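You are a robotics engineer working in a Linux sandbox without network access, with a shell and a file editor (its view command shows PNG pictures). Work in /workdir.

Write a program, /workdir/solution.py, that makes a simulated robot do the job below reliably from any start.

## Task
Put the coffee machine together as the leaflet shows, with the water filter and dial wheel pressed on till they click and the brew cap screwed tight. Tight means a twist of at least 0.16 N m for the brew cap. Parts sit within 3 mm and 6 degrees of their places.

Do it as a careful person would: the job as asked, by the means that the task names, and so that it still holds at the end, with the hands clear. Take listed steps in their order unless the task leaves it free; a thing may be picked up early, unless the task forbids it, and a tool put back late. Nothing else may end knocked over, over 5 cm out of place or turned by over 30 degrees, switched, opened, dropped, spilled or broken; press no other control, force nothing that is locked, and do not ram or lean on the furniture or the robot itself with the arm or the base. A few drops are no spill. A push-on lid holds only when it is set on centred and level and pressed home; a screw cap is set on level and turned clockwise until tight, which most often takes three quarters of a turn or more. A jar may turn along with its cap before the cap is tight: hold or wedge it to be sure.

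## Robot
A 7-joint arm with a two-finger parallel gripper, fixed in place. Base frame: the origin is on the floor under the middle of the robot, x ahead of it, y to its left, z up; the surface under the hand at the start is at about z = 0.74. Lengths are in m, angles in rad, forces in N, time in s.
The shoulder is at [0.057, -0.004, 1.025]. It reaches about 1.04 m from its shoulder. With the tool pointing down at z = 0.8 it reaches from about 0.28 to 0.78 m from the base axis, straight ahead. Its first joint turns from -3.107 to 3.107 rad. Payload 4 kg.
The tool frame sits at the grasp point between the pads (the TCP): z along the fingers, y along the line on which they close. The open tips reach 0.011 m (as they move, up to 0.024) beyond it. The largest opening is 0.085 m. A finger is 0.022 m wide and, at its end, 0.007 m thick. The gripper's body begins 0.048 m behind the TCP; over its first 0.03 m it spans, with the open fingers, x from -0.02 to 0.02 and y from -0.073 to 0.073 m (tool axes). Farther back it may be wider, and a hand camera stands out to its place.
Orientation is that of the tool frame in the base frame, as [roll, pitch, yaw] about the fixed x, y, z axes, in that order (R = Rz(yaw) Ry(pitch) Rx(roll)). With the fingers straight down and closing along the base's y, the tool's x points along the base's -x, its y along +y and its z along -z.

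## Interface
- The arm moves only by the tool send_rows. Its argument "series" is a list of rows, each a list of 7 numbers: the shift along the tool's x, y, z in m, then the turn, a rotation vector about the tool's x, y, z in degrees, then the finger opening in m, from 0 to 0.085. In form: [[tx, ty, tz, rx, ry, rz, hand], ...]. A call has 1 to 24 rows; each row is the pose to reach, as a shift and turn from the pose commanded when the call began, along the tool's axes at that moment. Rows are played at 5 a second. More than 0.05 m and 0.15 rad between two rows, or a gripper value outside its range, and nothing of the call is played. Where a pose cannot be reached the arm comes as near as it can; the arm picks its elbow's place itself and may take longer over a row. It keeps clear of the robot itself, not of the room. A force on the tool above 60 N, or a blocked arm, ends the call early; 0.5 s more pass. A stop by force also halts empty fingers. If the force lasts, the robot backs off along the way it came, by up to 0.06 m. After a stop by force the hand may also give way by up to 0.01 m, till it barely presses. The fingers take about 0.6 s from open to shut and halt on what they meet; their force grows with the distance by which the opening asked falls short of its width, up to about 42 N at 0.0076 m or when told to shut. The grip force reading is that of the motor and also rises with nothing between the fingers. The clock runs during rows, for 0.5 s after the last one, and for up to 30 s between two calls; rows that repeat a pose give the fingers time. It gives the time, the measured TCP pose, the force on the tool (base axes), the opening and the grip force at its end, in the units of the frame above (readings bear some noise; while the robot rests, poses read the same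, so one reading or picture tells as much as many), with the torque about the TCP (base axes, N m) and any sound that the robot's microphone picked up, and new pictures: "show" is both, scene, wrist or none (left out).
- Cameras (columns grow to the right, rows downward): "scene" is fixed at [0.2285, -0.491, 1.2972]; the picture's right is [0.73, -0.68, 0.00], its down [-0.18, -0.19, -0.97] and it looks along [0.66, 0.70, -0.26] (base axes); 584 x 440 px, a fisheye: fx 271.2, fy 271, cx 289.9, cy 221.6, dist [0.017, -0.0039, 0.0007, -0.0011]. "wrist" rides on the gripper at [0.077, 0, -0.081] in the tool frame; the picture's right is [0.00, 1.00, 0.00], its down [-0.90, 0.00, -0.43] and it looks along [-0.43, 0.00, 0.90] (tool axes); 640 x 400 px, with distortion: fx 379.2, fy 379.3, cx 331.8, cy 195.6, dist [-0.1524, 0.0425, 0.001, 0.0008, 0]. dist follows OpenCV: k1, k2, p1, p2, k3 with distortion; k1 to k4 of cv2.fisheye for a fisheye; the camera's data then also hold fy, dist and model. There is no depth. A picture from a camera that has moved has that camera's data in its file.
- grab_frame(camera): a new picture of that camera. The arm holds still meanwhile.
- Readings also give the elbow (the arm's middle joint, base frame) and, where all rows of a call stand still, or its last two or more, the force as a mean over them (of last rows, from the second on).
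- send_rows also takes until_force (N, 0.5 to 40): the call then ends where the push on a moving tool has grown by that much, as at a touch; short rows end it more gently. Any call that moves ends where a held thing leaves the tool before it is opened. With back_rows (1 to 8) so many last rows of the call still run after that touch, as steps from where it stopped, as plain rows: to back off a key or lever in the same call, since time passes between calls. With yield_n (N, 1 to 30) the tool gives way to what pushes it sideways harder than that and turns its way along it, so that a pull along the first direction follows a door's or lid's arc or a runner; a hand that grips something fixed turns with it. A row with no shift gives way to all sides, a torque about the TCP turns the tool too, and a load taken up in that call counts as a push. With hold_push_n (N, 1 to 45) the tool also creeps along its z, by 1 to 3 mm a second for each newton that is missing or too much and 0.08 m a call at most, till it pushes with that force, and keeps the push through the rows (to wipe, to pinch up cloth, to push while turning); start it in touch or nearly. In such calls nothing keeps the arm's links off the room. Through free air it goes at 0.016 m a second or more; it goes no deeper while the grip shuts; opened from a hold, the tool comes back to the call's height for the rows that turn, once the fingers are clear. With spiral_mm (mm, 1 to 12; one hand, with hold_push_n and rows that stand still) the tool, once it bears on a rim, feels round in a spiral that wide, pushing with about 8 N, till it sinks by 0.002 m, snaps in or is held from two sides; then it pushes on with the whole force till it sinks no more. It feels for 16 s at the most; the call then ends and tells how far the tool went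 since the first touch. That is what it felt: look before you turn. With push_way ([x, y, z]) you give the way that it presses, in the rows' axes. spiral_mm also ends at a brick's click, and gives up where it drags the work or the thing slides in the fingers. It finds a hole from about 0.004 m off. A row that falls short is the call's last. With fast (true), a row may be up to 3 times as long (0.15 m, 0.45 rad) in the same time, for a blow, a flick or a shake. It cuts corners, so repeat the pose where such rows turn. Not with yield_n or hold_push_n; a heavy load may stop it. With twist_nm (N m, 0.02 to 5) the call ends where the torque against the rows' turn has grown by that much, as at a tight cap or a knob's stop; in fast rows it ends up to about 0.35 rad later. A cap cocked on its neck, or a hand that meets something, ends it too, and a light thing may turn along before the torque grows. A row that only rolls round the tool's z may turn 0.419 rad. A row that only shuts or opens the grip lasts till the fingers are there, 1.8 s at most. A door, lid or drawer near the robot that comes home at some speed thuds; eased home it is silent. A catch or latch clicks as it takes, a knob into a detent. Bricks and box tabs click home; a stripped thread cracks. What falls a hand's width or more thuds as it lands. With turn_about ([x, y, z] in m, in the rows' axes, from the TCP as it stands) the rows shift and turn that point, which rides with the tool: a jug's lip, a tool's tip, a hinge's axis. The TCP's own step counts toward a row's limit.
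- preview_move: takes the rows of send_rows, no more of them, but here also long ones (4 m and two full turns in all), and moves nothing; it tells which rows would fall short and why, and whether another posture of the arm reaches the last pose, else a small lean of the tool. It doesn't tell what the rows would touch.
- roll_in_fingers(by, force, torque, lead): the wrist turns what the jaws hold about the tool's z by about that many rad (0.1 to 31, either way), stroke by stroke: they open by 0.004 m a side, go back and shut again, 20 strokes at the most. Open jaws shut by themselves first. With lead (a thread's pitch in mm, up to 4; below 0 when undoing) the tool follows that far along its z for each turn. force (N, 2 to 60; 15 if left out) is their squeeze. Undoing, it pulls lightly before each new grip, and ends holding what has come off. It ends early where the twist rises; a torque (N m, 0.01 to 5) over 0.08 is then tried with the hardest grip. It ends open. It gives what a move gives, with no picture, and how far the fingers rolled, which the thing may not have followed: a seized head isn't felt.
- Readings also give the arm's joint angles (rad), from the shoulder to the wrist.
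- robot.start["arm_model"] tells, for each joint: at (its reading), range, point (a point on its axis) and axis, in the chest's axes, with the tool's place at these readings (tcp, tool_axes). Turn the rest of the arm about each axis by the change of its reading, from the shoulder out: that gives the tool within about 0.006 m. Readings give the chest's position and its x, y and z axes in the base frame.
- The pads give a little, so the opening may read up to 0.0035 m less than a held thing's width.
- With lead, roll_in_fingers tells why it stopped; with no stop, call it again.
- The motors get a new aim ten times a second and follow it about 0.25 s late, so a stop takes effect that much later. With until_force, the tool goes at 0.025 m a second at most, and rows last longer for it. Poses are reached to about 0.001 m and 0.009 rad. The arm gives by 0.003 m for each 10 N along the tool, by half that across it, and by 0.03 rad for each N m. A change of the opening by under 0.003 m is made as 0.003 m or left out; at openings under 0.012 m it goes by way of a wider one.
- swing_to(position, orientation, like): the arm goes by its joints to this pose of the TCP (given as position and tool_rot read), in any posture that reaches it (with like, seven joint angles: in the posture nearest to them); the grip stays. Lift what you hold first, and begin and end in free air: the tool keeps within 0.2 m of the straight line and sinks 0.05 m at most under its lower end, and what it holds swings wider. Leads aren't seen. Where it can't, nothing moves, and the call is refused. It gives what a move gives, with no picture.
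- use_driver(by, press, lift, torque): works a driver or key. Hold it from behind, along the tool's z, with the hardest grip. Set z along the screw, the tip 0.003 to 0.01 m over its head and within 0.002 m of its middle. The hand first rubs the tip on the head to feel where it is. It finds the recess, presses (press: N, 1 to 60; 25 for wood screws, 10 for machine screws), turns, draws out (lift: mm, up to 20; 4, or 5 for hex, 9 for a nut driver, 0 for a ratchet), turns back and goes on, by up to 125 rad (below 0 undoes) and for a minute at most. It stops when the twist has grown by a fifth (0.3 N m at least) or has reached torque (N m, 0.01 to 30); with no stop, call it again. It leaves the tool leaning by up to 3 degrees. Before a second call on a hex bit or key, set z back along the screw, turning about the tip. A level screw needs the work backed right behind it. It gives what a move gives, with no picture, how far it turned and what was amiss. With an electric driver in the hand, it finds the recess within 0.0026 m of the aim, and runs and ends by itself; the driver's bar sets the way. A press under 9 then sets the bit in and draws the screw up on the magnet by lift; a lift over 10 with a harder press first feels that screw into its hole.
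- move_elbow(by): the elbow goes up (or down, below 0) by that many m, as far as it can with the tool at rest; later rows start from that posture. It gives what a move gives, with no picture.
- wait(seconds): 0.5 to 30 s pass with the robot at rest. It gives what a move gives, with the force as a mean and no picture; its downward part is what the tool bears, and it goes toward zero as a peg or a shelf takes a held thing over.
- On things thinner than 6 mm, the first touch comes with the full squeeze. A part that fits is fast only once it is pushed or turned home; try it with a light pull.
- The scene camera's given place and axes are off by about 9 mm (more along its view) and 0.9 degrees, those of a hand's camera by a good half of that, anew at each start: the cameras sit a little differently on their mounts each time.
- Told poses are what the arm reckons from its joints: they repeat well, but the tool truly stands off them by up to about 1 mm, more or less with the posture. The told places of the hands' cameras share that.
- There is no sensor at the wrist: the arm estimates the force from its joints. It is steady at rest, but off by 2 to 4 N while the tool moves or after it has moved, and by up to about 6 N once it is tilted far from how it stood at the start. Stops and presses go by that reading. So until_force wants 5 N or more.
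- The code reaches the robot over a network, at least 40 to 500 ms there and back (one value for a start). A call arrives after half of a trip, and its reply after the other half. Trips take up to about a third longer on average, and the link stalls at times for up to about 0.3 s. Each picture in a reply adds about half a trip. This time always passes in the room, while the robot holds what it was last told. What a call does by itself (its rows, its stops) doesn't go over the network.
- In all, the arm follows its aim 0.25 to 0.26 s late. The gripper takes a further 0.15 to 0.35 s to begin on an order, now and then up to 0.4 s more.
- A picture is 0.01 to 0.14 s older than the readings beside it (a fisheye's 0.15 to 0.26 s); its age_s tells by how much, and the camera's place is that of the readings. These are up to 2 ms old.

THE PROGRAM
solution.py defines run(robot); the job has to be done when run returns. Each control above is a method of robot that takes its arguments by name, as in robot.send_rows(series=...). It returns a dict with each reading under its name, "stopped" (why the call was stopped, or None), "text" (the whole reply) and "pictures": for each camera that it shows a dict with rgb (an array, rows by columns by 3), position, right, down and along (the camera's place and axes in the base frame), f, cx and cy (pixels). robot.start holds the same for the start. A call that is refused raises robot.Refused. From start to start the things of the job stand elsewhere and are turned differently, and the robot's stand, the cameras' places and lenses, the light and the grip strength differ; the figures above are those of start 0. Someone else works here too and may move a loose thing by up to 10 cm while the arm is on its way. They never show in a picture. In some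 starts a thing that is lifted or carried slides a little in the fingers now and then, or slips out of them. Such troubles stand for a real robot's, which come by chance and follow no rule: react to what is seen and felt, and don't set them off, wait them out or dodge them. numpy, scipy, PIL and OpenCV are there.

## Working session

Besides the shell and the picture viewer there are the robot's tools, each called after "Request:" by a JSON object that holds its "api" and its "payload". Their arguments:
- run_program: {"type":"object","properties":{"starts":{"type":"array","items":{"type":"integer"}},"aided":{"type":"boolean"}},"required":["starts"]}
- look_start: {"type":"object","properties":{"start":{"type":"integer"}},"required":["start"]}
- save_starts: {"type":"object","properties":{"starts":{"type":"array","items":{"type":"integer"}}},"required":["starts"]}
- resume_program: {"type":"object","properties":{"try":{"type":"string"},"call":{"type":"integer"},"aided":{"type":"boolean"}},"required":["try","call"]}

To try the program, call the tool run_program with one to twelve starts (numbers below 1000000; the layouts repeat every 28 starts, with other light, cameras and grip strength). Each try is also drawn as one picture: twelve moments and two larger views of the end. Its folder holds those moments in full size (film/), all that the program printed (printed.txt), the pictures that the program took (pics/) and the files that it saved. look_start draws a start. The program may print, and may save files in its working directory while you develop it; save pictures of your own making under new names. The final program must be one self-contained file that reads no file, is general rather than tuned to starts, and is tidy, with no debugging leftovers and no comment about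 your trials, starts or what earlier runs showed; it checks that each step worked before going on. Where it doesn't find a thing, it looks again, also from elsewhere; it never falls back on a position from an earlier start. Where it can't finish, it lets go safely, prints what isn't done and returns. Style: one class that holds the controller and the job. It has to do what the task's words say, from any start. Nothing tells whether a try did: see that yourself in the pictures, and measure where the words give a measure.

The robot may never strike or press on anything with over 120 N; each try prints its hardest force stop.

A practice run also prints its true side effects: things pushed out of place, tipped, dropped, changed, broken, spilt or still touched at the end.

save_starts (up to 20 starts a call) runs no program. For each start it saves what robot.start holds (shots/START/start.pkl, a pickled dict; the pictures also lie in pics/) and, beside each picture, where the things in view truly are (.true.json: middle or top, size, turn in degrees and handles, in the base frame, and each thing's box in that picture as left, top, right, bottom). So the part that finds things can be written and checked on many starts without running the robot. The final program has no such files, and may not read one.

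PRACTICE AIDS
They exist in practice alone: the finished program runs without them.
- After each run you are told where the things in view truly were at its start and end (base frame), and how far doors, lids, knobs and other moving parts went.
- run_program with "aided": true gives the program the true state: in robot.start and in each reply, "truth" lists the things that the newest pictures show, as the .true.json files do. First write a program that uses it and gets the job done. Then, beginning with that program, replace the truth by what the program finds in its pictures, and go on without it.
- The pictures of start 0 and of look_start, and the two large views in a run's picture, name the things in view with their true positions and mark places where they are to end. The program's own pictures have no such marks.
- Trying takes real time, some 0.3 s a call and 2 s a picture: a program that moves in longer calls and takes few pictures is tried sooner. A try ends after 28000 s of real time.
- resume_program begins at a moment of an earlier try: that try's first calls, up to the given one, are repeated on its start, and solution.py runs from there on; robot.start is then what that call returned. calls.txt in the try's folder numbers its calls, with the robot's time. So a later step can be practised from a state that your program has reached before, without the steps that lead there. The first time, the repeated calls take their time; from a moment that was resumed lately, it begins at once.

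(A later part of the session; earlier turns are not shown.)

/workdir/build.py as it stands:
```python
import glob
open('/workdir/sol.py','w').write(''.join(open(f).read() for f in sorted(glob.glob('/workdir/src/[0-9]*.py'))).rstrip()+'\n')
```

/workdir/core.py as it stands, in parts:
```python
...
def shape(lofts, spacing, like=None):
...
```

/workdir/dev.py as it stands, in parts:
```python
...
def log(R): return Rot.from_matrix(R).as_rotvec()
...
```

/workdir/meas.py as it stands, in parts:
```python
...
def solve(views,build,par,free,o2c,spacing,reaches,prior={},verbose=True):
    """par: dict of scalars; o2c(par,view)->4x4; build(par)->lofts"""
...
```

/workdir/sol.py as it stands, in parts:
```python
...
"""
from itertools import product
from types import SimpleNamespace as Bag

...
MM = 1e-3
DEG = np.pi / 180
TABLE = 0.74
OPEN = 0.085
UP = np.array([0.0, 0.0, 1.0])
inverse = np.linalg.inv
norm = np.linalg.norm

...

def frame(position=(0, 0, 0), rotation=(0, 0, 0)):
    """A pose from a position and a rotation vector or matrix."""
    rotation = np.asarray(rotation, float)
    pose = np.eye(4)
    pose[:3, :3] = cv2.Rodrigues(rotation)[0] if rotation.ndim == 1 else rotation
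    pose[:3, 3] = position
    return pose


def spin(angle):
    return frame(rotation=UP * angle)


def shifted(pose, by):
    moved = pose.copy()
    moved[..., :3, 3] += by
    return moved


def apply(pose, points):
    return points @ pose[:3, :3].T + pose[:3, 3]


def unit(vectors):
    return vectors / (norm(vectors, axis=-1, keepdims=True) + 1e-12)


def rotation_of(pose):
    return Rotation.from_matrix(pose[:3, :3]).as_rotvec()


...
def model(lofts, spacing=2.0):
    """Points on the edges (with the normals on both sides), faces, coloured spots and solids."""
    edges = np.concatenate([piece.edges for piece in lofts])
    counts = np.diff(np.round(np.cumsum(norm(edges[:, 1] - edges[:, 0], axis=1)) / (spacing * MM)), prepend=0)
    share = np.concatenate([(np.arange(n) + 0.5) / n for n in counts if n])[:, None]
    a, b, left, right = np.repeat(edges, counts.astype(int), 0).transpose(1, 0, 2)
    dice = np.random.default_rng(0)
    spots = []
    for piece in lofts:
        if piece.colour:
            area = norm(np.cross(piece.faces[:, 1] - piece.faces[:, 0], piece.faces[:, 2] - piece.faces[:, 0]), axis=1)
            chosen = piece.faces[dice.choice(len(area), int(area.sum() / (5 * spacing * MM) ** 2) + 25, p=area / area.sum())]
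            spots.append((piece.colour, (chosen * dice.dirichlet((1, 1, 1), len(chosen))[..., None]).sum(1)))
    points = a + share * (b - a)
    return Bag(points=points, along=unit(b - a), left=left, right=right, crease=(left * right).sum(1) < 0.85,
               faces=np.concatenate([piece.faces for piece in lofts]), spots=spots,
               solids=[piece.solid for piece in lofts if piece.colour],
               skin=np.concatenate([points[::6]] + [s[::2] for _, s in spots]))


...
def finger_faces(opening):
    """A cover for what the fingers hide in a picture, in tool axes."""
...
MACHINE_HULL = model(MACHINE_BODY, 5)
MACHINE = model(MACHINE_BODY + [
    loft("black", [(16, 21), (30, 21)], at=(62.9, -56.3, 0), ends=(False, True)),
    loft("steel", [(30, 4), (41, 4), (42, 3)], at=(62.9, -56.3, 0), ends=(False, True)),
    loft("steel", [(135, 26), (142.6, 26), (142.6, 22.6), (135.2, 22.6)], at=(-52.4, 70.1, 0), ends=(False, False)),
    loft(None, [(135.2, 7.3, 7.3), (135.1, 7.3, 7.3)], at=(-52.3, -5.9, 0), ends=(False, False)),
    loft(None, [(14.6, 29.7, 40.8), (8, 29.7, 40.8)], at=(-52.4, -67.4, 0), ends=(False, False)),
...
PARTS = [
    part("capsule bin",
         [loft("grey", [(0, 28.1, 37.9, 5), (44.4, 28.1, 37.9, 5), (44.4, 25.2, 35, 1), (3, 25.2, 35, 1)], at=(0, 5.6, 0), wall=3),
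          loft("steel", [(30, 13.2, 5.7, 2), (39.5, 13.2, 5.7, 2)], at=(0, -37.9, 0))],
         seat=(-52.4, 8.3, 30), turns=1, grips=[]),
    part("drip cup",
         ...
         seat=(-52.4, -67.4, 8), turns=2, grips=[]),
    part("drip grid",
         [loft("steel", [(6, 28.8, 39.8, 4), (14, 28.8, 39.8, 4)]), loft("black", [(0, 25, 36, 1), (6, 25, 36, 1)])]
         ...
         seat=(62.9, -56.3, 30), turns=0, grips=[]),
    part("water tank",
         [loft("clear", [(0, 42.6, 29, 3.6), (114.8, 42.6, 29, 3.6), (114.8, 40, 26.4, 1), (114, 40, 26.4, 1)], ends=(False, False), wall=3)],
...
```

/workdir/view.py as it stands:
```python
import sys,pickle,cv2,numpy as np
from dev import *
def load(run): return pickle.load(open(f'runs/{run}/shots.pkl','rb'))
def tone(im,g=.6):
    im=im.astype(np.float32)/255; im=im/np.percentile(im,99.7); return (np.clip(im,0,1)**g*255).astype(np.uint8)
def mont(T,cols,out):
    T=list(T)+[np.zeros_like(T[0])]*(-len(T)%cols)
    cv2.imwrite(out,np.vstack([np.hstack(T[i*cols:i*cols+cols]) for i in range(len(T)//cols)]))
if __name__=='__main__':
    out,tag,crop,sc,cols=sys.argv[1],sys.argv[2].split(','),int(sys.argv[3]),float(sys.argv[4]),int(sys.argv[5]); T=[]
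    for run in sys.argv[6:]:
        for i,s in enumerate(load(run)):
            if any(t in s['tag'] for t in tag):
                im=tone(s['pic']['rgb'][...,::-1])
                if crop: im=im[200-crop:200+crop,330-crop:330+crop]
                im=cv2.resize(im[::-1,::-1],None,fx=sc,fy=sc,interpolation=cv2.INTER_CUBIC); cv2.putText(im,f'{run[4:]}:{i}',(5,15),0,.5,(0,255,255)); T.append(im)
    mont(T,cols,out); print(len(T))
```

View /workdir/a.png

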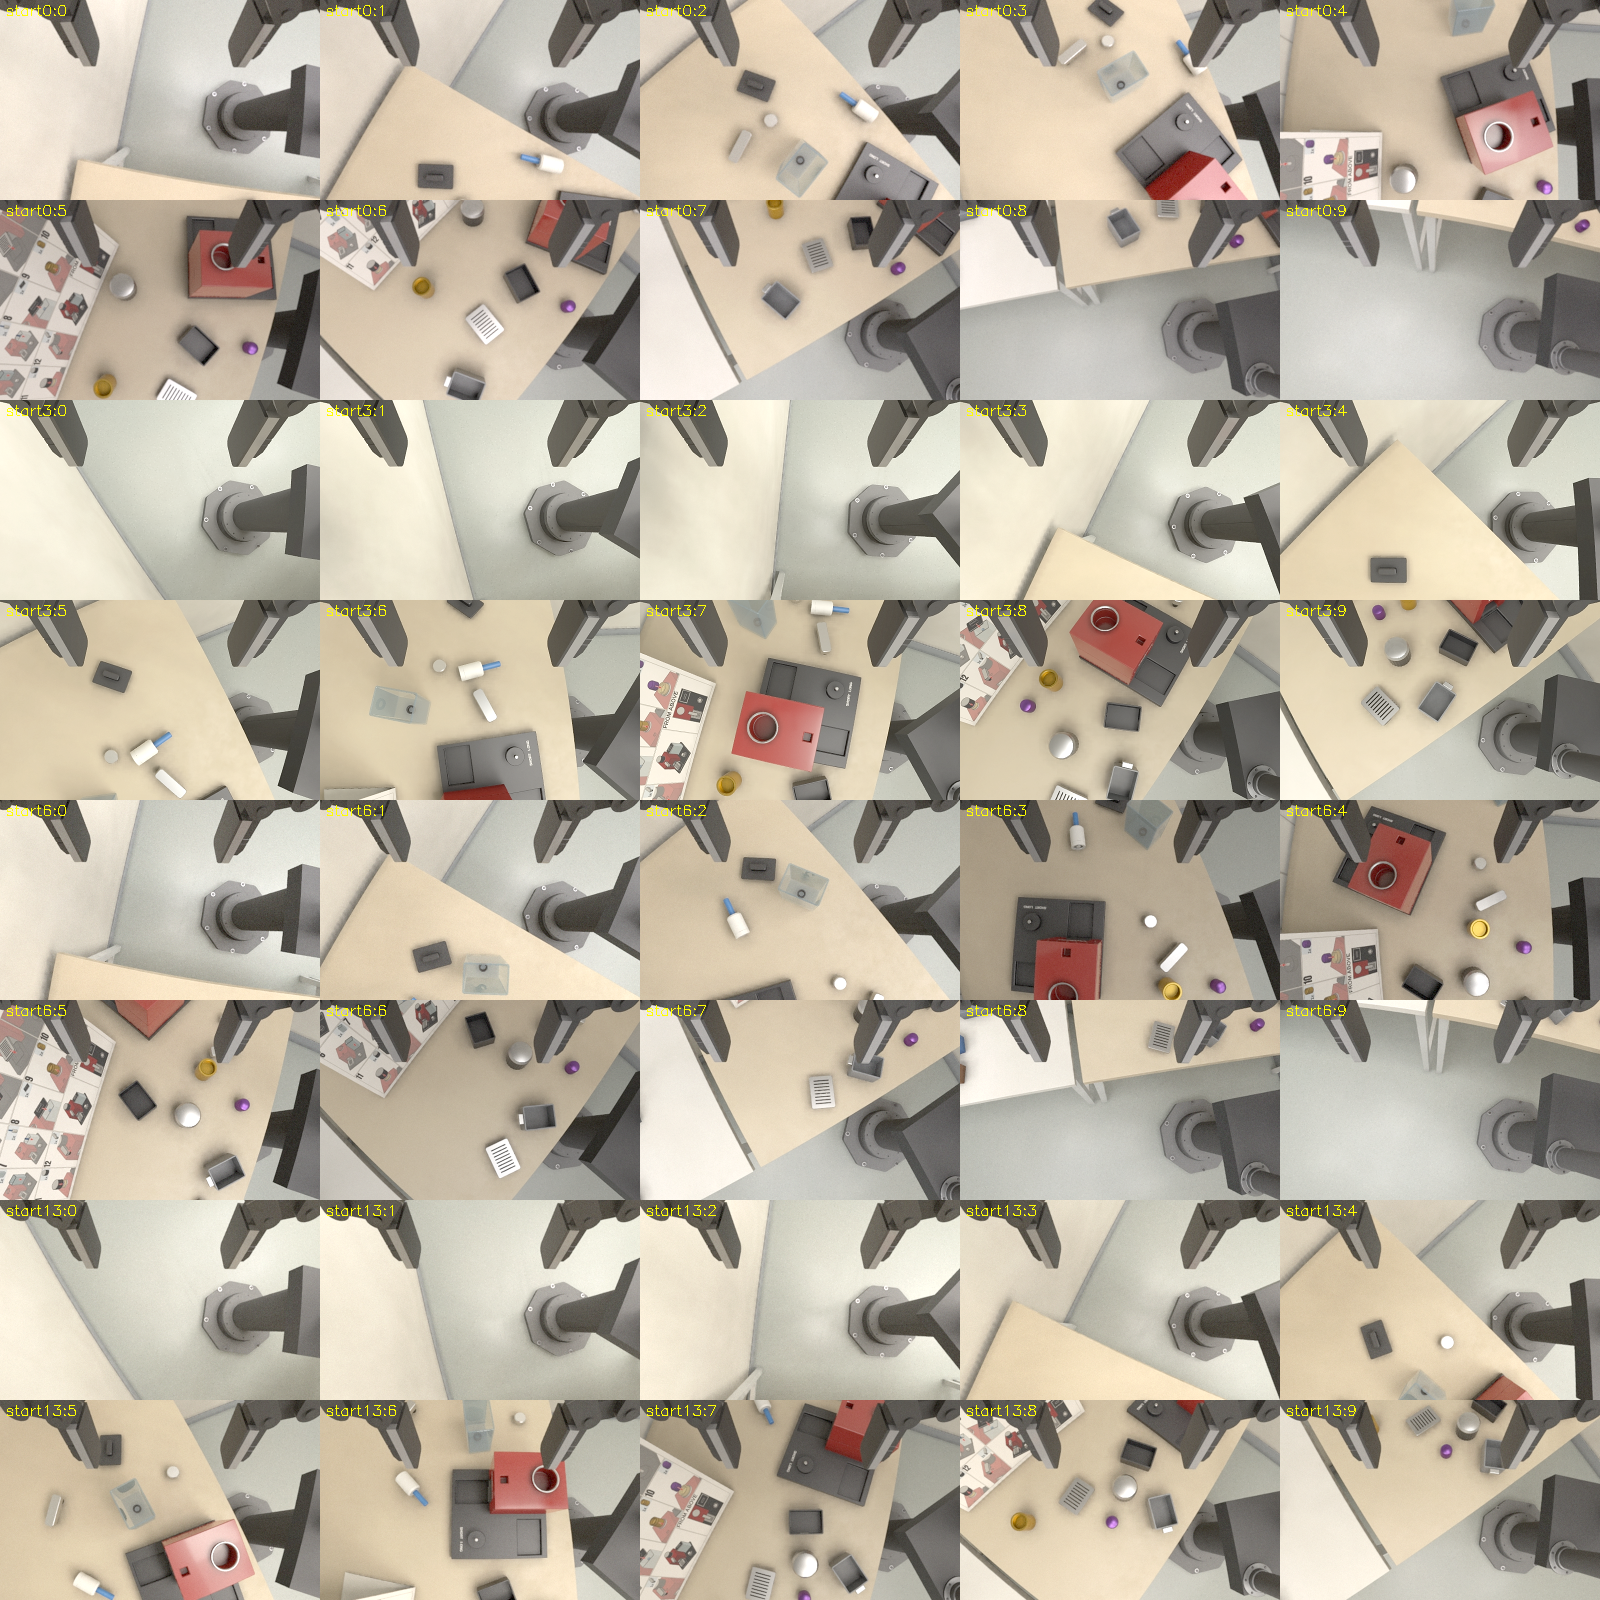

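```bash
cd /workdir && python3 - <<'EOF'
s=open('src/10_models.py').read()
s=s.replace("""               faces=np.concatenate([piece.faces for piece in lofts]), spots=spots,
""","""               faces=np.concatenate([piece.faces[:0 if piece.colour in (None, "clear") else None] for piece in lofts]), spots=spots,
""")
open('src/10_models.py','w').write(s)
EOF
cat > src/30_vision.py <<'EOF'
# ---------------------------------------------------------------- pictures

def project(view, points):
    """Pixels of points given in the camera's axes."""
    x, y = np.moveaxis(np.clip(points[..., :2] / np.maximum(points[..., 2:], MM), -1.5, 1.5), -1, 0)
    k1, k2, p1, p2, k3 = view.dist
    r = x * x + y * y
    gain = 1 + r * (k1 + r * (k2 + r * k3))
    bent = np.stack([x * gain + 2 * p1 * x * y + p2 * (r + 2 * x * x), y * gain + p1 * (r + 2 * y * y) + 2 * p2 * x * y], -1)
    return bent * view.focal + view.centre


def sample(image, pixels):
    """The image at these pixels ([row, column, 2] or a list of them); zero outside."""
    if pixels.ndim == 2:
        return sample(image, pixels[None])[0] if len(pixels) else image[0, :0]
    return cv2.remap(image, pixels.astype(np.float32), None, cv2.INTER_LINEAR)


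def doubled(directions):
    """Directions with their angles doubled, so that opposite ones become the same."""
    x, y = np.moveaxis(directions, -1, 0)
    return np.stack([x * x - y * y, 2 * x * y], -1)


def edge_field(tone, faint):
    """For each pixel the doubled normal of its edge, of length one if that is much more than faint."""
    x, y = cv2.Sobel(tone, -1, 1, 0, scale=1 / 8), cv2.Sobel(tone, -1, 0, 1, scale=1 / 8)
    xx, yy, xy = (cv2.transform(a * b, np.ones((1, 3))) for a, b in ((x, x), (y, y), (x, y)))
    return cv2.merge([xx - yy, 2 * xy]) / (xx + yy + faint ** 2)[..., None]


def view_from(picture, nominal, opening):
    """A picture made ready for matching; nominal is the camera's told place on the tool."""
    rgb = picture["rgb"].astype(np.float32)
    tone = cv2.GaussianBlur(np.log(rgb + 40), (0, 0), 0.6)
    axes = Rotation.from_matrix(np.column_stack([picture[name] for name in ("right", "down", "along")])).as_matrix()
    view = Bag(tone=tone, faint=2 * float(np.median(norm(tone[:, 2:] - tone[:, :-2], axis=2))) + 0.01,
               colour=np.log(cv2.GaussianBlur(rgb, (0, 0), 1.2) + 6) @ OPPONENTS, tool=frame(picture["position"], axes) @ inverse(nominal),
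               focal=np.array([picture["f"], picture["fy"]]), centre=np.array([picture["cx"], picture["cy"]]), dist=picture["dist"])
    view.free = np.pad(np.ones((rgb.shape[0] - 8, rgb.shape[1] - 8), np.float32), 4)
    for corners in project(view, apply(inverse(nominal), finger_faces(opening))):
        cv2.fillConvexPoly(view.free, corners.astype(np.int32), 0)
    view.free = cv2.erode(view.free, np.ones((9, 9)))
    view.edges = edge_field(tone, view.faint) * view.free[..., None]
    return view


def hidden(points, faces):
    """Which points lie behind one of the triangles, all in the camera's axes."""
    a, b, c = faces.transpose(1, 0, 2)
    planes = np.cross(a, b), np.cross(b, c), np.cross(c, a)
    volume = (a * planes[1]).sum(1)
    u, v, w = (np.float32(points) @ np.float32(plane.T * np.sign(volume)) for plane in planes)
    nearer = np.float32(1 - 0.8 * MM / norm(points, axis=1, keepdims=True))
    return ((np.minimum(np.minimum(u, v), w) >= 0) & (np.float32(np.abs(volume)) < nearer * (u + v + w))).any(1)


def outlined(shape, eye):
    """Indices of the shape's edge points that are on a crease facing the eye or on its silhouette."""
    left, right = ((eye - shape.points) * np.stack([shape.left, shape.right])).sum(2) > 0
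    return np.flatnonzero((left != right) | (shape.crease & left))


def in_sight(view, pose, points, faces):
    """Which points of a shape at this pose the view shows; faces are in the camera's axes."""
    points = apply(pose, points)
    shown = sample(view.free, project(view, points)) > 0.9
    if shown.any():
        rays, corners = points[shown, :2] / points[shown, 2:], faces[..., :2] / np.maximum(faces[..., 2:], MM)
        near = ((corners.max(1) > rays.min(0)) & (corners.min(1) < rays.max(0))).all(1)
        shown[shown] = ~hidden(points[shown], faces[near])
    return shown


def trace(shape, view, pose, cover):
    """The shape's edge points that the view shows, their pixels and their normals there."""
    chosen = outlined(shape, inverse(pose)[:3, 3])
    chosen = chosen[in_sight(view, pose, shape.points[chosen], np.concatenate([apply(pose, shape.faces), cover]))]
    pixels = project(view, apply(pose, shape.points[chosen]))
    along = project(view, apply(pose, shape.points[chosen] + 0.1 * MM * shape.along[chosen])) - pixels
    return shape.points[chosen], pixels, unit(along)[:, ::-1] * (1, -1)


def nearest_edges(view, pixels, normals, reach):
    """How far along each normal the likeliest edge lies (in pixels), and how clear it is (0 to 1)."""
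    steps = np.arange(-reach - 1.5, reach + 1.6, 0.5)
    across = pixels[:, None] + normals[:, None] * steps[:, None]
    profile = sum(sample(view.tone, across + normals[:, None, ::-1] * (aside, -aside)) for aside in np.linspace(-2.2, 2.2, 5)) / 5
    slope = norm(profile[:, 2:] - profile[:, :-2], axis=2)
    before, here, after, steps = slope[:, :-2], slope[:, 1:-1], slope[:, 2:], steps[2:-2]
    clear = ((here > before) & (here >= after)) * here ** 2 / (here ** 2 + view.faint ** 2)
    best = np.arange(len(pixels)), (clear * np.sqrt(here) * np.exp(-2 * (steps / reach) ** 2)).argmax(1)
    fraction = (before - after)[best] / np.minimum((before - 2 * here + after)[best], -1e-9)
    return steps[best[1]] + 0.25 * np.clip(fraction, -1, 1), clear[best]


def best_on_grid(traces, now):
    """A coarse-to-fine search over the three parameters that move the edges most."""
    effect = np.sqrt(np.mean(np.concatenate([(t.slope ** 2).sum(1) for t in traces]), 0))
    chosen = np.argsort(-effect)[:3]
    shift, span = np.zeros(len(now)), 2.5 * effect[chosen]
    while span.max() > 3:
        step = max(span.max() / 9, 1)
        grid = np.stack(np.meshgrid(*(np.arange(-n, n + 1) * step for n in np.ceil(span / step)), indexing="ij"), -1)
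        shifts = np.tile(shift, (grid.size // 3, 1))
        shifts[:, chosen] += grid.reshape(-1, 3) / effect[chosen]
        score, count = 0, 0
        for t in traces:
            some = slice(None, None, len(t.pixels) // 150 + 1)
            field = sample(cv2.GaussianBlur(t.view.edges, (0, 0), 0.5 * step),
                           t.pixels[some] + np.moveaxis(t.slope[some] @ shifts.T, -1, 0))
            score, count = score + field.reshape(len(shifts), -1) @ np.float32(doubled(t.normals[some]).ravel()), count + field.shape[1]
        shift = shifts[np.argmax(score / count * np.exp(-0.015 * ((now + shifts) ** 2).sum(1)))]
        span = np.minimum(span, 2 * step)
    return shift


def fit(shape, views, pose_in, spread, cover, reaches=(4, 2.5, 1.5)):
    """The parameters (about zero, with this spread) that lay the shape's edges best on the pictures.

    pose_in(view, parameters) is the shape's pose in a camera's axes; cover(view) gives the faces before it.
    """
    units = np.diag(spread)[np.flatnonzero(spread)]
    now = np.zeros(len(units))
    for reach in (None, *reaches):
        traces = []
        for view in views:
            points, pixels, normals = trace(shape, view, pose_in(view, now @ units), cover(view))
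            if len(points) > 8:
                slope = [project(view, apply(pose_in(view, now @ units + 0.01 * unit_step), points)) - pixels for unit_step in units]
                traces.append(Bag(view=view, pixels=pixels, normals=normals, slope=100 * np.stack(slope, -1)))
        if not traces:
            break
        if reach is None:
            now += best_on_grid(traces, now)
            continue
        offset, clear = np.concatenate([nearest_edges(t.view, t.pixels, t.normals, reach) for t in traces], 1)
        slope = np.concatenate([(t.normals[..., None] * t.slope).sum(1) for t in traces])
        shift = np.zeros(len(now))
        for _ in range(8):
            weight = 0.5 * clear / (1 + ((slope @ shift - offset) / (0.15 * reach + 0.1)) ** 2)
            shift = np.linalg.solve(slope.T * weight @ slope + np.eye(len(now)), slope.T * weight @ offset - now)
        now += shift
    return now @ units


def relief(views, mount, centre, half, step):
    """Cells of a square on the table, and a function giving the views' mean edge field at a height over them."""
    ticks = np.arange(-half, half, step)
    cells = np.stack(np.meshgrid(centre[0] + ticks, centre[1] + ticks, [TABLE]), -1)[:, :, 0]

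    @cache
    def level(height):
        total, weight = 0, 0.3
        for view in views:
            pixels = warp(view, mount, cells + UP * height)
            free = cv2.erode(sample(view.free, pixels), None)[..., None]
            total, weight = total + edge_field(sample(view.tone, pixels), view.faint) * free, weight + free
        return cv2.GaussianBlur(total / weight, (0, 0), 0.6)
    return Bag(cells=cells, step=step, level=level)


def warp(view, mount, cells):
    """The pixels of a grid of points in the base frame."""
    size = np.array(cells.shape[:2])
    return cv2.resize(np.float32(project(view, apply(inverse(view.tool @ mount), cv2.resize(cells, size[::-1] // 4)))), size[::-1])


def candidates(ground, shape, rest, count):
    """The likeliest places of a shape that lies on the table in this way."""
    above = inverse(frame(apply(rest, shape.points).mean(0) + UP * 0.4, (np.pi, 0, 0))) @ rest
    chosen = outlined(shape, inverse(above)[:3, 3])
    chosen = chosen[~hidden(apply(above, shape.points[chosen]), apply(above, shape.faces)) & (np.abs(shape.along[chosen] @ rest[2, :3]) < 0.7)]
    chosen = chosen[::len(chosen) // 90 + 1]
    points, normals = apply(rest, shape.points[chosen]), unit(np.cross(shape.along[chosen] @ rest[:3, :3].T, UP))
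    radii = norm(points[:, :2], axis=1) / ground.step
    rim = int(radii.max()) + 2
    rows, columns = (size - 2 * rim for size in ground.cells.shape[:2])
    is_round = np.abs((unit(points[:, :2]) * normals[:, :2]).sum(1)).min() > 0.95
    best, heading = np.zeros((2, rows, columns), np.float32)
    for angle in np.linspace(0, 2 * np.pi, 1 if is_round else 2 * int(1.6 * rim), endpoint=False):
        score = np.zeros((rows, columns, 2), np.float32)
        for point, normal in zip(apply(spin(angle), points), np.float32(doubled(apply(spin(angle), normals)[:, :2]))):
            x, y = np.round(point[:2] / ground.step).astype(int) + rim
            score += ground.level(round(point[2] / 0.004) * 0.004)[y:y + rows, x:x + columns] * normal
        score = (score[..., 0] + score[..., 1]) / len(points)
        heading[score > best], best = angle, np.maximum(best, score)
    peaks = np.argwhere((best == cv2.dilate(best, np.ones((9, 9)))) & (best > 0.12))
    peaks = peaks[np.argsort(-best[tuple(peaks.T)])[:count]]
    return [(best[y, x], frame(ground.cells[y + rim, x + rim]) @ spin(heading[y, x]) @ rest) for y, x in peaks]


EOF
python3 - <<'EOF'
s=open('/workdir/src/00_head.py').read()
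s=s.replace("from itertools import product\n","from functools import cache\nfrom itertools import product\n")
s=s.replace("UP = np.array([0.0, 0.0, 1.0])\n","UP = np.array([0.0, 0.0, 1.0])\nOPPONENTS = np.float32([[1 / 3, 1, 0.5], [1 / 3, -1, 0.5], [1 / 3, 0, -1]])  # brightness, red - green, yellow - blue\n")
s=s.replace('''def apply(pose, points):''','''def nudged(pose, by, pivot):
    """The pose shifted by the first three numbers and turned about the pivot by the last three."""
    return frame(pivot + by[:3], by[3:6]) @ shifted(pose, -pivot)


def apply(pose, points):''')
open('/workdir/src/00_head.py','w').write(s)
EOF
python3 build.py
cat > off.py <<'EOF'
from sol import *
import pickle,glob,time,dev,sys
NOM=frame(dev.CAMP,Rotation.from_matrix(dev.CAMR).as_matrix())
NONE=np.zeros((0,3,3))
P={p.name:p for p in PARTS}
def load(run):
    S=pickle.load(open(f'runs/{run}/shots.pkl','rb')); V=[]; T={}
    for s in S:
        v=view_from(s['pic'],NOM,s['width'] or .085); v.tag=s['tag']; v.rgb=s['pic']['rgb']; V.append(v)
        for t in s['truth'] or []: T[t['name']]=t
    return V,T
def truth(t):
    n=t['name']; M=frame((*t['centre'][:2],TABLE))@spin(t['yaw']*DEG)
    if n=='water filter' and t['tilt']>45: M=M@frame((-.0493,0,.018),(0,np.pi/2,0))
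    return M
def err(A,B,turns=1):
    d=(A[:3,3]-B[:3,3])*1e3; a=rotation_of(A@inverse(B))[2]/DEG
    if turns==2: a=(a+90)%180-90
    return np.r_[d[:2],a*(turns>0)]
RUNS=sorted(r.split('/')[1] for r in glob.glob('runs/00[78]_*'))
EOF
cat > t1.py <<'EOF'
from off import *
import view as VV
out={}
for run in RUNS:
    V,T=load(run); t0=time.time(); Mt=truth(T['coffee machine'])
    ring=[v for v in V if v.tag!='cal']; 
    g=relief(ring,NOM,Mt[:2,3]+(.04,-.05),.32,.004)
    C=candidates(g,MACHINE,np.eye(4),2); M=C[0][1]; t1=time.time()
    near=[v for v in V if norm((v.tool@NOM)[:2,3]-M[:2,3])<.3]
    skew=lambda m,x: m@frame(x[6:9],x[9:])
    mount=NOM
    sp=np.r_[5*MM,5*MM,0,0,0,2*DEG,4*MM,4*MM,4*MM,.011,.011,.011]
    x=fit(MACHINE_HULL,near,lambda v,x: inverse(v.tool@skew(mount,x))@nudged(M,x,M[:3,3]),sp,lambda v:NONE,(12,8,6,4,3,2,2))
    M2=nudged(M,x,M[:3,3]); mount=skew(mount,x)
    sup=[]
    for v in near:
        p,px,n=trace(MACHINE_HULL,v,inverse(v.tool@mount)@M2,NONE)
        if len(p)>8:
            o,c=nearest_edges(v,px,n,2); sup.append(np.median(np.abs(o[c>.3])))
    print(run,np.round([c[0] for c in C],2),err(M,Mt).round(1),err(M2,Mt).round(1),(x[6:]*1e3).round(1),np.round(sup,2),'%.1f %.1f'%(t1-t0,time.time()-t1))
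    out[run]=(mount,M2)
pickle.dump(out,open('cal.pkl','wb'))
EOF
python3 t1.py
```

```text
007_start0 [0.5  0.17] [-4.  2. -1.] [0.4 0.8 0. ] [ 6.4 -0.4 -5.  -3.9  1.5  0.4] [0.14 0.3  0.65 0.73 0.57 0.16 0.51 0.31 0.35 0.41] 0.9 0.4
007_start13 [0.47 0.21] [-4.  -2.   0.2] [-1.1 -1.1  0.2] [  4.   -0.2 -18.4  -2.8   6.4  -0.6] [0.49 0.32 0.72 0.44 0.18 0.28 0.19 0.54 0.25] 1.0 0.3
007_start3 [0.54 0.23] [0.  2.  0.5] [ 0.8  1.3 -0. ] [ 1.9  2.7  6.2  0.3  3.8 -1.4] [0.3  0.16 0.34 0.62 0.24 0.34 0.29 0.37 0.15] 0.9 0.3
007_start6 [0.45 0.16] [ 0.  -2.  -0.2] [ 0.6 -0.8 -0.3] [ -1.5  -3.6 -10.   -2.2   0.2  -7.2] [0.41 0.64 0.38 0.19 0.22 0.61 0.32 0.47 0.31] 0.9 0.3
008_start1 [0.53 0.26] [ 0.   2.  -1.4] [-1.4  0.3 -0.1] [-3.7  2.3  7.3 -3.   5.2  0.1] [0.26 0.17 0.37 0.56 0.16 0.31 0.3  0.18 0.26] 0.9 0.3
008_start11 [0.46 0.21] [-8.   2.  -0.2] [-0.2 -0.1  0.1] [ 3.4  4.1  3.9 11.9  8.4  1.8] [0.56 0.41 0.72 0.49 0.27 0.4  0.31 0.27 0.29] 0.9 0.3
008_start12 [0.55 0.22] [ 0.  -2.  -1.8] [ 0.2 -0.8 -0.3] [ 0.6 -1.6  0.7 -4.1 -3.2  4.1] [0.54 0.21 0.43 0.7  0.31 0.42 0.38 0.36 0.2 ] 0.9 0.3
008_start15 [0.49 0.18] [ 0.   6.  -0.7] [ 0.9  1.4 -0. ] [-2.6  1.8 -7.3 -1.2 -6.1  9.1] [0.24 0.2  0.39 0.32 0.18 0.53 0.33 0.2  0.16] 0.9 0.3
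008_start2 [0.5  0.22] [ 4.  -6.  -1.4] [ 1.3 -0.4 -0.3] [-1.2 -1.7 -3.5  6.3  0.9  4.5] [0.87 0.24 0.37 0.15 0.72 0.19 0.24 0.34 0.29 0.2 ] 0.9 0.3
008_start4 [0.53 0.2 ] [ 0.   6.  -0.7] [0.1 0.4 0.5] [-2.2  2.4 -1.5 -0.8 -0.1  5.6] [0.29 0.18 0.2  0.25 0.79 0.23 0.48 0.31 0.26 0.31] 0.9 0.3
008_start7 [0.53 0.19] [ 4.  2. -1.] [ 1.2 -0.5  0.2] [  1.4  -1.7  -4.9  -4.5 -10.3 -10.9] [0.25 0.2  0.26 0.31 0.62 0.11 0.49 0.18 0.22 0.13] 0.8 0.3
008_start8 [0.52 0.23] [-4.  -2.  -1.7] [ 1.   0.8 -0.5] [5.5 2.4 2.  4.6 1.1 0.2] [0.5  0.28 0.63 0.67 0.28 0.37 0.25 0.32 0.25] 0.9 0.3
```

```bash
cd /workdir && python3 - <<'EOF'
s=open('src/30_vision.py').read()
s=s.replace('''def view_from(picture, nominal, opening):
    """A picture made ready for matching; nominal is the camera's told place on the tool."""''','''def view_from(picture, opening, nominal, mount):
    """A picture made ready for matching. The camera is told to sit at nominal on the tool, and sits at mount."""''')
s=s.replace("apply(inverse(nominal), finger_faces(opening))","apply(inverse(mount), finger_faces(opening))")
s=s.replace("view = Bag(tone=tone,","view = Bag(picture=picture, opening=opening, tone=tone,")
s=s.replace("    view.free = np.pad(","    view.from_base = inverse(view.tool @ mount)\n    view.free = np.pad(")
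s=s.replace("def relief(views, mount, centre","def relief(views, centre").replace("warp(view, mount, cells","warp(view, cells").replace("apply(inverse(view.tool @ mount), cv2.resize","apply(view.from_base, cv2.resize")
s=s.replace("    ticks = np.arange(-half, half, step)\n","    ticks = step * np.arange(-2 * int(half / step / 2), 2 * int(half / step / 2))\n")
open('src/30_vision.py','w').write(s)
s=open('off.py').read()
s=s.replace("def load(run):","CAL=pickle.load(open('cal.pkl','rb'))\ndef load(run,cal=True):").replace("view_from(s['pic'],NOM,s['width'] or .085)","view_from(s['pic'],s['width'] or .085,NOM,CAL[run][0] if cal else NOM)")
open('off.py','w').write(s)
EOF
python3 build.py
cat > t2.py <<'EOF'
from off import *
out={}
LYING=frame((-.0493,0,.018),(0,np.pi/2,0))
for run in RUNS[int(sys.argv[1])::2]:
    V,T=load(run); t0=time.time(); mount,M=CAL[run]
    b=np.arctan2(M[1,3],M[0,3]-.057)
    V=[v for v in V if abs(np.arctan2(v.tool[1,3],v.tool[0,3]-.057)-b)<75*DEG]
    g=relief(V,np.array([.057,0])+.4*np.array([np.cos(b),np.sin(b)]),.72,.002)
    line_=''; R=[]
    for p in PARTS:
        C=candidates(g,p.shape,LYING if p.name=='water filter' else np.eye(4),8); Mt=truth(T[p.name])
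        k=[i for i,c in enumerate(C) if norm(c[1][:2,3]-Mt[:2,3])<.006]
        oth=max([c[0] for i,c in enumerate(C) if i not in k],default=0)
        line_+=' %s:%s%.2f/%.2f'%(p.name.split()[1][:4],k[:1] if k!=[0] else '',C[k[0]][0] if k else 0,oth); R.append(C)
    print(run[4:],line_,'%.0fs'%(time.time()-t0),flush=True); pickle.dump(R,open(f'runs/{run}/cand.pkl','wb'))
EOF
export OMP_NUM_THREADS=1 OPENBLAS_NUM_THREADS=1; (python3 t2.py 0 > o0.txt &) ; python3 t2.py 1 > o1.txt; sleep 5; cat o0.txt o1.txt
```

```text
Still running in the background as job /tmp/bash_jobs.1000/5b4f2d756dc1 (pid 2090).
```

```bash
cd /workdir; cat o0.txt o1.txt; top -bn1 | head -12; free -m
```

```text
start0  bin:0.54/0.51 cup:0.58/0.47 grid:0.60/0.37 whee:[1]0.47/0.51 tank:0.41/0.37 filt:0.58/0.35 lid:0.68/0.37 cham:0.57/0.26 caps:0.63/0.40 cap:0.50/0.40 spou:[1]0.44/0.53 224s
start3  bin:0.66/0.41 cup:0.67/0.48 grid:0.65/0.44 whee:0.59/0.52 tank:0.51/0.35 filt:0.63/0.37 lid:0.71/0.40 cham:0.57/0.37 caps:0.57/0.44 cap:0.61/0.35 spou:0.72/0.54 231s
start13  bin:0.60/0.58 cup:0.69/0.43 grid:0.50/0.31 whee:0.59/0.46 tank:0.45/0.41 filt:0.62/0.32 lid:0.63/0.42 cham:0.56/0.39 caps:0.60/0.48 cap:0.59/0.40 spou:[4]0.46/0.50 226s
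start6  bin:0.56/0.52 cup:0.67/0.57 grid:0.65/0.35 whee:0.78/0.45 tank:0.48/0.36 filt:0.62/0.37 lid:0.63/0.39 cham:0.66/0.38 caps:[1]0.58/0.61 cap:0.60/0.40 spou:0.86/0.53 231s
top - 07:59:03 up  1:00,  0 users,  load average: 2.14, 1.89, 1.08
Tasks: 83 total, 3 running, 80 sleep, 0 d-sleep, 0 stopped, 0 zombie
%Cpu(s):100.0 us,  0.0 sy,  0.0 ni,  0.0 id,  0.0 wa,  0.0 hi,  0.0 si,  0.0 st 
MiB Mem :   3984.7 total,   2805.8 free,   1197.8 used,    200.3 buff/cache     
MiB Swap:      0.0 total,      0.0 free,      0.0 used.   2787.0 avail Mem 

  PID USER      PR  NI    VIRT    RES    SHR S  %CPU  %MEM     TIME+ COMMAND
 2096 agent     20   0  846800 473168  50656 R  97.1  11.6   9:48.16 python3.13
 2097 agent     20   0  866964 493284  50616 R  97.1  12.1   9:47.90 python3.13
    1 root      10 -10   64944  12924   9988 S   0.0   0.3   0:14.93 process_a+
    2 root      20   0       0      0      0 S   0.0   0.0   0:00.00 kthreadd
    3 root      20   0       0      0      0 S   0.0   0.0   0:00.00 pool_work+
               total        used        free      shared  buff/cache   available
Mem:            3984        1197        2805          13         200        2787
Swap:              0           0           0
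```

```bash
cd /workdir && kill -- -$(cat /tmp/bash_jobs.1000/5b4f2d756dc1/pid); pkill -f t2.py; python3 - <<'EOF'
s=open('src/30_vision.py').read()
a=s.index('def relief('); 
s=s[:a]+'''def warp(view, cells):
    """The pixels of a grid of points in the base frame."""
    size = np.array(cells.shape[1::-1])
    return cv2.resize(np.float32(project(view, apply(view.from_base, cv2.resize(cells, size // 4)))), size)


def table_cells(centre, half, step):
    ticks = step * np.arange(-2 * int(half / step / 2), 2 * int(half / step / 2))
    return np.stack(np.meshgrid(centre[0] + ticks, centre[1] + ticks, [TABLE]), -1)[:, :, 0]


def relief(views, centre, half, step=0.002):
    """How well the views agree on an edge over each cell of the table, by its level (4 mm each) and direction."""
    cells = table_cells(centre, half, step)

    @cache
    def field(level):
        total, weight = np.zeros((*cells.shape[:2], 2), np.float32), np.full(cells.shape[:2], 0.3, np.float32)
        for view in views:
            pixels = warp(view, cells + UP * 0.004 * level)
            free = cv2.erode(sample(view.free, pixels), None)
            x, y, width, height = cv2.boundingRect(np.uint8(free > 0))
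            if width:
                seen = np.s_[y:y + height, x:x + width]
                total[seen] += edge_field(sample(view.tone, pixels[seen]), view.faint) * cv2.merge([free[seen]] * 2)
                weight += free
        return [cv2.GaussianBlur(plane / weight, (0, 0), 0.6) for plane in cv2.split(total)]

    @cache
    def response(level, direction):
        x, y = field(level)
        return cv2.addWeighted(x, 200 * np.cos(direction * np.pi / 5), y, 200 * np.sin(direction * np.pi / 5), 0, dtype=cv2.CV_16S)
    return Bag(cells=cells, step=step, response=response)


def candidates(ground, shape, rest, count):
    """The likeliest places of a shape that lies on the table in this way."""
    above = inverse(frame(apply(rest, shape.points).mean(0) + UP * 0.4, (np.pi, 0, 0))) @ rest
    chosen = outlined(shape, inverse(above)[:3, 3])
    chosen = chosen[~hidden(apply(above, shape.points[chosen]), apply(above, shape.faces))]
    chosen = chosen[np.abs(shape.along[chosen] @ rest[2, :3]) < 0.7]
    chosen = chosen[::len(chosen) // 80 + 1]
    points, along = apply(rest, shape.points[chosen]) / ground.step, shape.along[chosen] @ rest[:2, :3].T
    levels, slants = np.round(points[:, 2] * ground.step / 0.004), np.arctan2(along[:, 0], -along[:, 1])
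    rim = int(norm(points[:, :2], axis=1).max()) + 2
    rows, columns = (size - 2 * rim for size in ground.cells.shape[:2])
    is_round = np.abs((unit(points[:, :2]) * along).sum(1)).max() < 0.3
    angles = np.linspace(0, 2 * np.pi, 1 if is_round else 2 * int(1.4 * rim), endpoint=False)
    scores = np.zeros((len(angles), rows, columns), np.int16)
    for score, angle in zip(scores, angles):
        offsets = np.round(apply(spin(angle), points)).astype(int) + rim
        for (x, y, _), level, direction in zip(offsets, levels, np.round((slants + angle) * 10 / np.pi) % 10):
            score += ground.response(level, direction)[y:y + rows, x:x + columns]
    best = scores.max(0)
    peaks = np.argwhere((best == cv2.dilate(best, np.ones((9, 9)))) & (best > 25 * len(points)))
    peaks = peaks[np.argsort(-best[tuple(peaks.T)])[:count]]
    return [(best[y, x] / 200 / len(points), frame(ground.cells[y + rim, x + rim]) @ spin(angles[scores[:, y, x].argmax()]) @ rest) for y, x in peaks]


'''
s=s.replace("    return cv2.merge([xx - yy, 2 * xy]) / (xx + yy + faint ** 2)[..., None]","    energy = xx + yy + faint ** 2\n    return cv2.merge([(xx - yy) / energy, 2 * xy / energy])")
open('src/30_vision.py','w').write(s)
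EOF
python3 build.py; export OMP_NUM_THREADS=1 OPENBLAS_NUM_THREADS=1; (timeout 400 python3 t2.py 0 > o0.txt &) ; timeout 400 python3 t2.py 1 > o1.txt; sleep 5; cat o0.txt o1.txt
```

```text
start0  bin:0.54/0.36 cup:0.58/0.46 grid:0.60/0.38 whee:[1]0.46/0.50 tank:0.43/0.38 filt:0.56/0.35 lid:0.65/0.36 cham:0.57/0.26 caps:0.61/0.40 cap:0.49/0.40 spou:[1]0.45/0.53 5s
start3  bin:0.65/0.42 cup:0.64/0.46 grid:0.64/0.43 whee:0.58/0.51 tank:0.49/0.35 filt:0.62/0.37 lid:0.71/0.40 cham:0.57/0.37 caps:0.55/0.44 cap:0.60/0.35 spou:0.73/0.53 4s
start1  bin:0.62/0.60 cup:0.67/0.47 grid:0.55/0.41 whee:0.70/0.51 tank:0.42/0.37 filt:0.56/0.35 lid:0.70/0.41 cham:0.63/0.41 caps:[1]0.54/0.55 cap:0.66/0.43 spou:0.62/0.52 5s
start12  bin:0.60/0.48 cup:0.69/0.49 grid:[]0.00/0.52 whee:0.68/0.58 tank:0.48/0.41 filt:0.51/0.33 lid:0.53/0.36 cham:0.56/0.33 caps:0.66/0.52 cap:0.57/0.40 spou:0.86/0.55 5s
start2  bin:0.61/0.59 cup:0.68/0.41 grid:0.70/0.37 whee:0.63/0.53 tank:[1]0.46/0.48 filt:0.61/0.37 lid:0.61/0.39 cham:0.61/0.33 caps:0.63/0.48 cap:0.56/0.36 spou:0.79/0.45 5s
start7  bin:0.58/0.56 cup:0.64/0.42 grid:0.62/0.41 whee:0.76/0.57 tank:0.37/0.33 filt:0.61/0.35 lid:0.72/0.37 cham:0.59/0.32 caps:0.66/0.61 cap:0.47/0.37 spou:0.69/0.57 5s
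start13  bin:0.58/0.58 cup:0.67/0.43 grid:0.50/0.48 whee:0.58/0.46 tank:0.43/0.39 filt:0.61/0.31 lid:0.63/0.41 cham:0.55/0.39 caps:0.59/0.47 cap:0.59/0.40 spou:[2]0.46/0.49 5s
start6  bin:0.54/0.50 cup:0.64/0.55 grid:0.65/0.35 whee:0.76/0.45 tank:0.45/0.35 filt:0.61/0.36 lid:0.61/0.38 cham:0.66/0.38 caps:[1]0.57/0.60 cap:0.59/0.41 spou:0.79/0.52 5s
start11  bin:0.54/0.52 cup:0.68/0.42 grid:[1]0.62/0.63 whee:0.65/0.50 tank:0.46/0.35 filt:0.57/0.37 lid:0.67/0.36 cham:0.55/0.30 caps:0.60/0.49 cap:0.54/0.40 spou:0.55/0.49 5s
start15  bin:0.59/0.56 cup:0.62/0.34 grid:[]0.00/0.44 whee:0.61/0.49 tank:[]0.00/0.38 filt:0.55/0.32 lid:0.62/0.29 cham:0.52/0.31 caps:0.61/0.49 cap:0.53/0.34 spou:0.59/0.49 5s
start4  bin:0.60/0.57 cup:0.63/0.41 grid:[]0.00/0.49 whee:0.55/0.50 tank:0.36/0.32 filt:0.60/0.33 lid:0.70/0.33 cham:0.63/0.40 caps:0.57/0.39 cap:0.62/0.34 spou:0.69/0.49 5s
start8  bin:0.59/0.58 cup:0.52/0.43 grid:0.56/0.40 whee:0.71/0.53 tank:0.59/0.35 filt:0.60/0.33 lid:0.71/0.40 cham:0.57/0.34 caps:0.64/0.53 cap:0.59/0.37 spou:0.62/0.60 5s
```

```bash
cd /workdir && cat > t3.py <<'EOF'
from off import *
import view as VV
tiles=[]
for run,name in (('008_start12','drip grid'),('008_start15','drip grid'),('008_start4','drip grid'),('008_start15','water tank')):
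    V,T=load(run); Mt=truth(T[name]); i=[p.name for p in PARTS].index(name)
    C=pickle.load(open(f'runs/{run}/cand.pkl','rb'))[i]
    print(run,name,[(round(c[0],2),err(c[1],Mt,2).round(0).tolist()) for c in C[:4]])
    n=0
    for v in V:
        px=project(v,apply(v.from_base,Mt[:3,3]+UP*.02))
        if (px>0).all() and (px<(640,400)).all() and n<4:
            im=VV.tone(v.rgb[...,::-1]).copy(); p,q,_=trace(P[name].shape,v,v.from_base@Mt,NONE)
            im=cv2.resize(cv2.getRectSubPix(im,(130,130),tuple(map(float,px))),None,fx=2.5,fy=2.5,interpolation=cv2.INTER_CUBIC)
            for a in q[::3]: cv2.circle(im,tuple(((a-px+65)*2.5).astype(int)),1,(0,255,0),-1)
            tiles.append(im); n+=1
    tiles+=[tiles[0]*0]*(4-n)
VV.mont(tiles,4,'a.png')
EOF
python3 t3.py
```

```text
008_start12 drip grid [(np.float64(0.52), [17.0, -4.0, -3.0]), (np.float64(0.51), [27.0, -6.0, -3.0]), (np.float64(0.41), [187.0, -402.0, -8.0]), (np.float64(0.37), [569.0, -454.0, 59.0])]
008_start15 drip grid [(np.float64(0.44), [8.0, -3.0, 4.0]), (np.float64(0.35), [594.0, -491.0, -17.0]), (np.float64(0.31), [654.0, -383.0, -37.0]), (np.float64(0.3), [204.0, -183.0, 60.0])]
008_start4 drip grid [(np.float64(0.49), [25.0, -7.0, -6.0]), (np.float64(0.38), [367.0, -559.0, 71.0]), (np.float64(0.36), [355.0, -577.0, 71.0]), (np.float64(0.35), [561.0, -537.0, -78.0])]
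008_start15 water tank [(np.float64(0.38), [-376.0, 316.0, 60.0]), (np.float64(0.34), [-338.0, 276.0, 60.0]), (np.float64(0.31), [-922.0, 282.0, 55.0]), (np.float64(0.31), [-940.0, 282.0, -35.0])]
```

View /workdir/a.png

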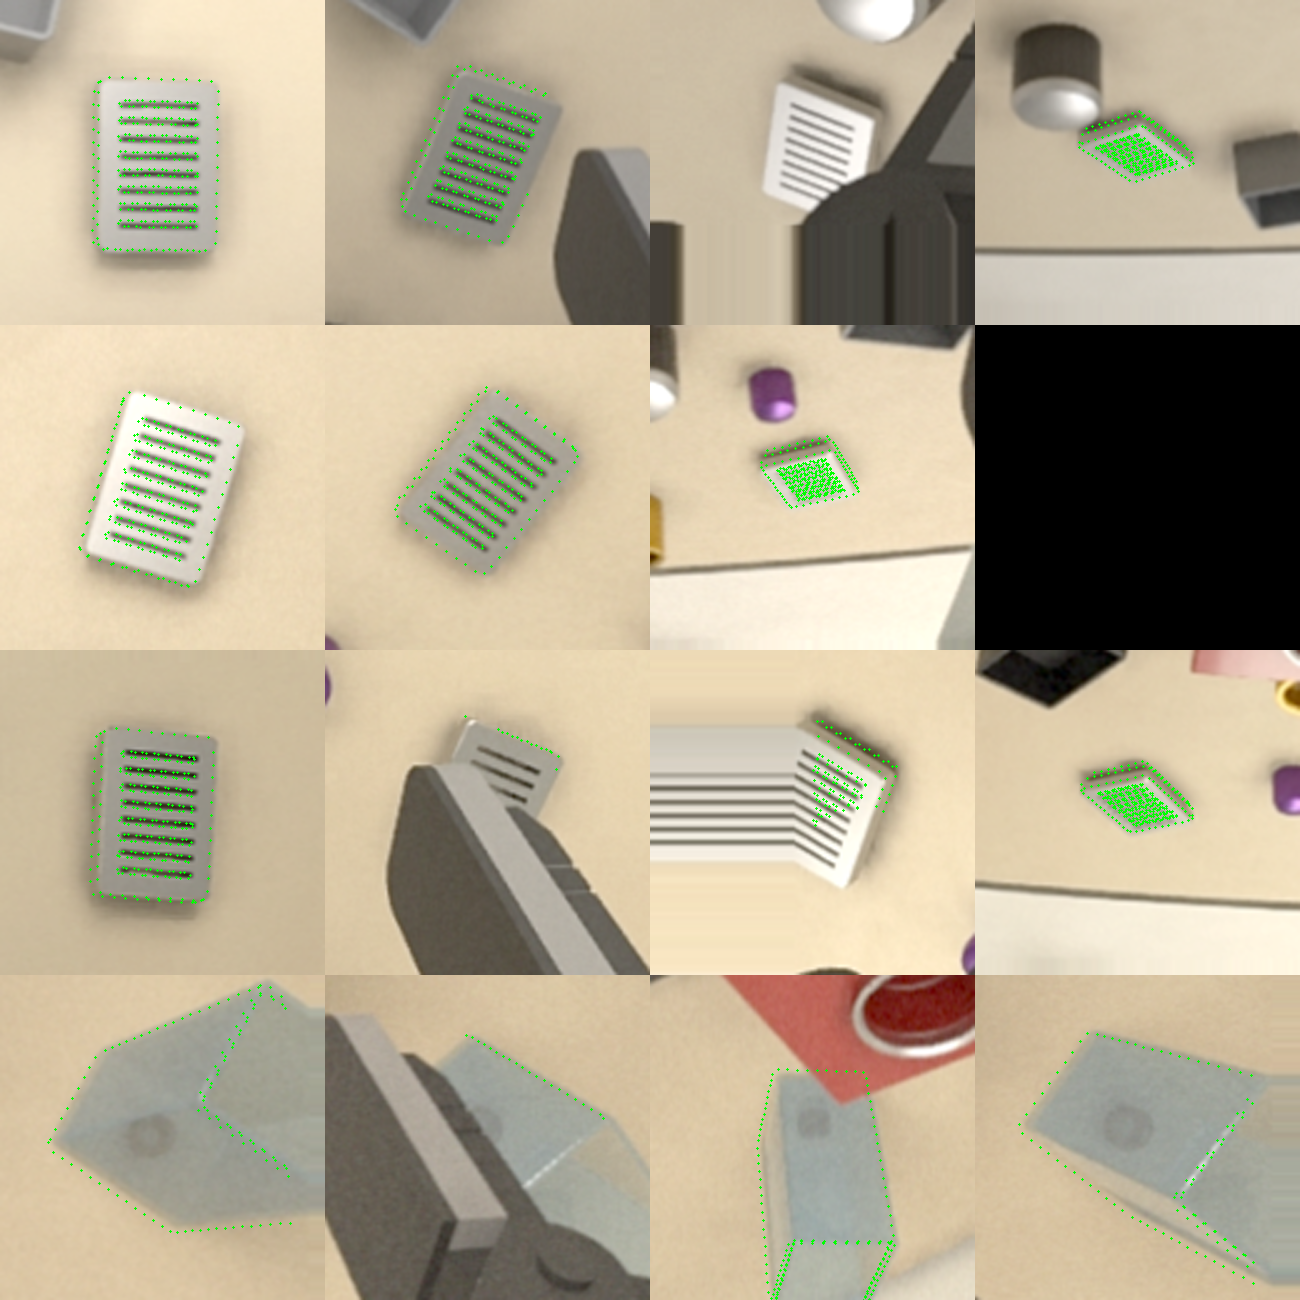

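```bash
cd /workdir && cat > t3.py <<'EOF'
from off import *
import view as VV
tiles=[]
for run,name in (('008_start12','drip grid'),('008_start15','drip grid'),('008_start4','drip grid')):
    V,T=load(run); Mt=truth(T[name]); a=T[name]['yaw']
    for sel in (V,[v for v in V if v.tag!='cal']):
        g=relief(sel,Mt[:2,3],.1)
        for d in (round((a+90)/18)%10,round(a/18)%10):
            tiles.append(cv2.resize(np.clip(g.response(3,d)*.6+128,0,255).astype(np.uint8),None,fx=3,fy=3,interpolation=0))
        print(run,[(round(float(c[0]),2),err(c[1],Mt,2).round(0).tolist()) for c in candidates(g,P[name].shape,np.eye(4),3)])
VV.mont(tiles,4,'a.png')
EOF
python3 t3.py
```

```text
008_start12 [(0.52, [20.0, -4.0, -3.0]), (0.5, [2.0, 0.0, 2.0]), (0.23, [4.0, -50.0, 90.0])]
008_start12 [(0.64, [2.0, 0.0, 2.0]), (0.6, [20.0, -4.0, -3.0]), (0.2, [4.0, -50.0, 90.0])]
008_start15 [(0.44, [8.0, -2.0, 4.0]), (0.14, [-10.0, -46.0, -89.0]), (0.14, [-22.0, -40.0, -89.0])]
008_start15 [(0.61, [0.0, 2.0, -1.0]), (0.13, [26.0, 46.0, -73.0]), (0.13, [38.0, 42.0, 76.0])]
008_start4 [(0.49, [28.0, -8.0, -11.0]), (0.4, [-12.0, 4.0, -1.0]), (0.21, [2.0, -50.0, -88.0])]
008_start4 [(0.59, [0.0, 0.0, -1.0]), (0.16, [-16.0, -50.0, 76.0]), (0.16, [2.0, -50.0, -88.0])]
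```

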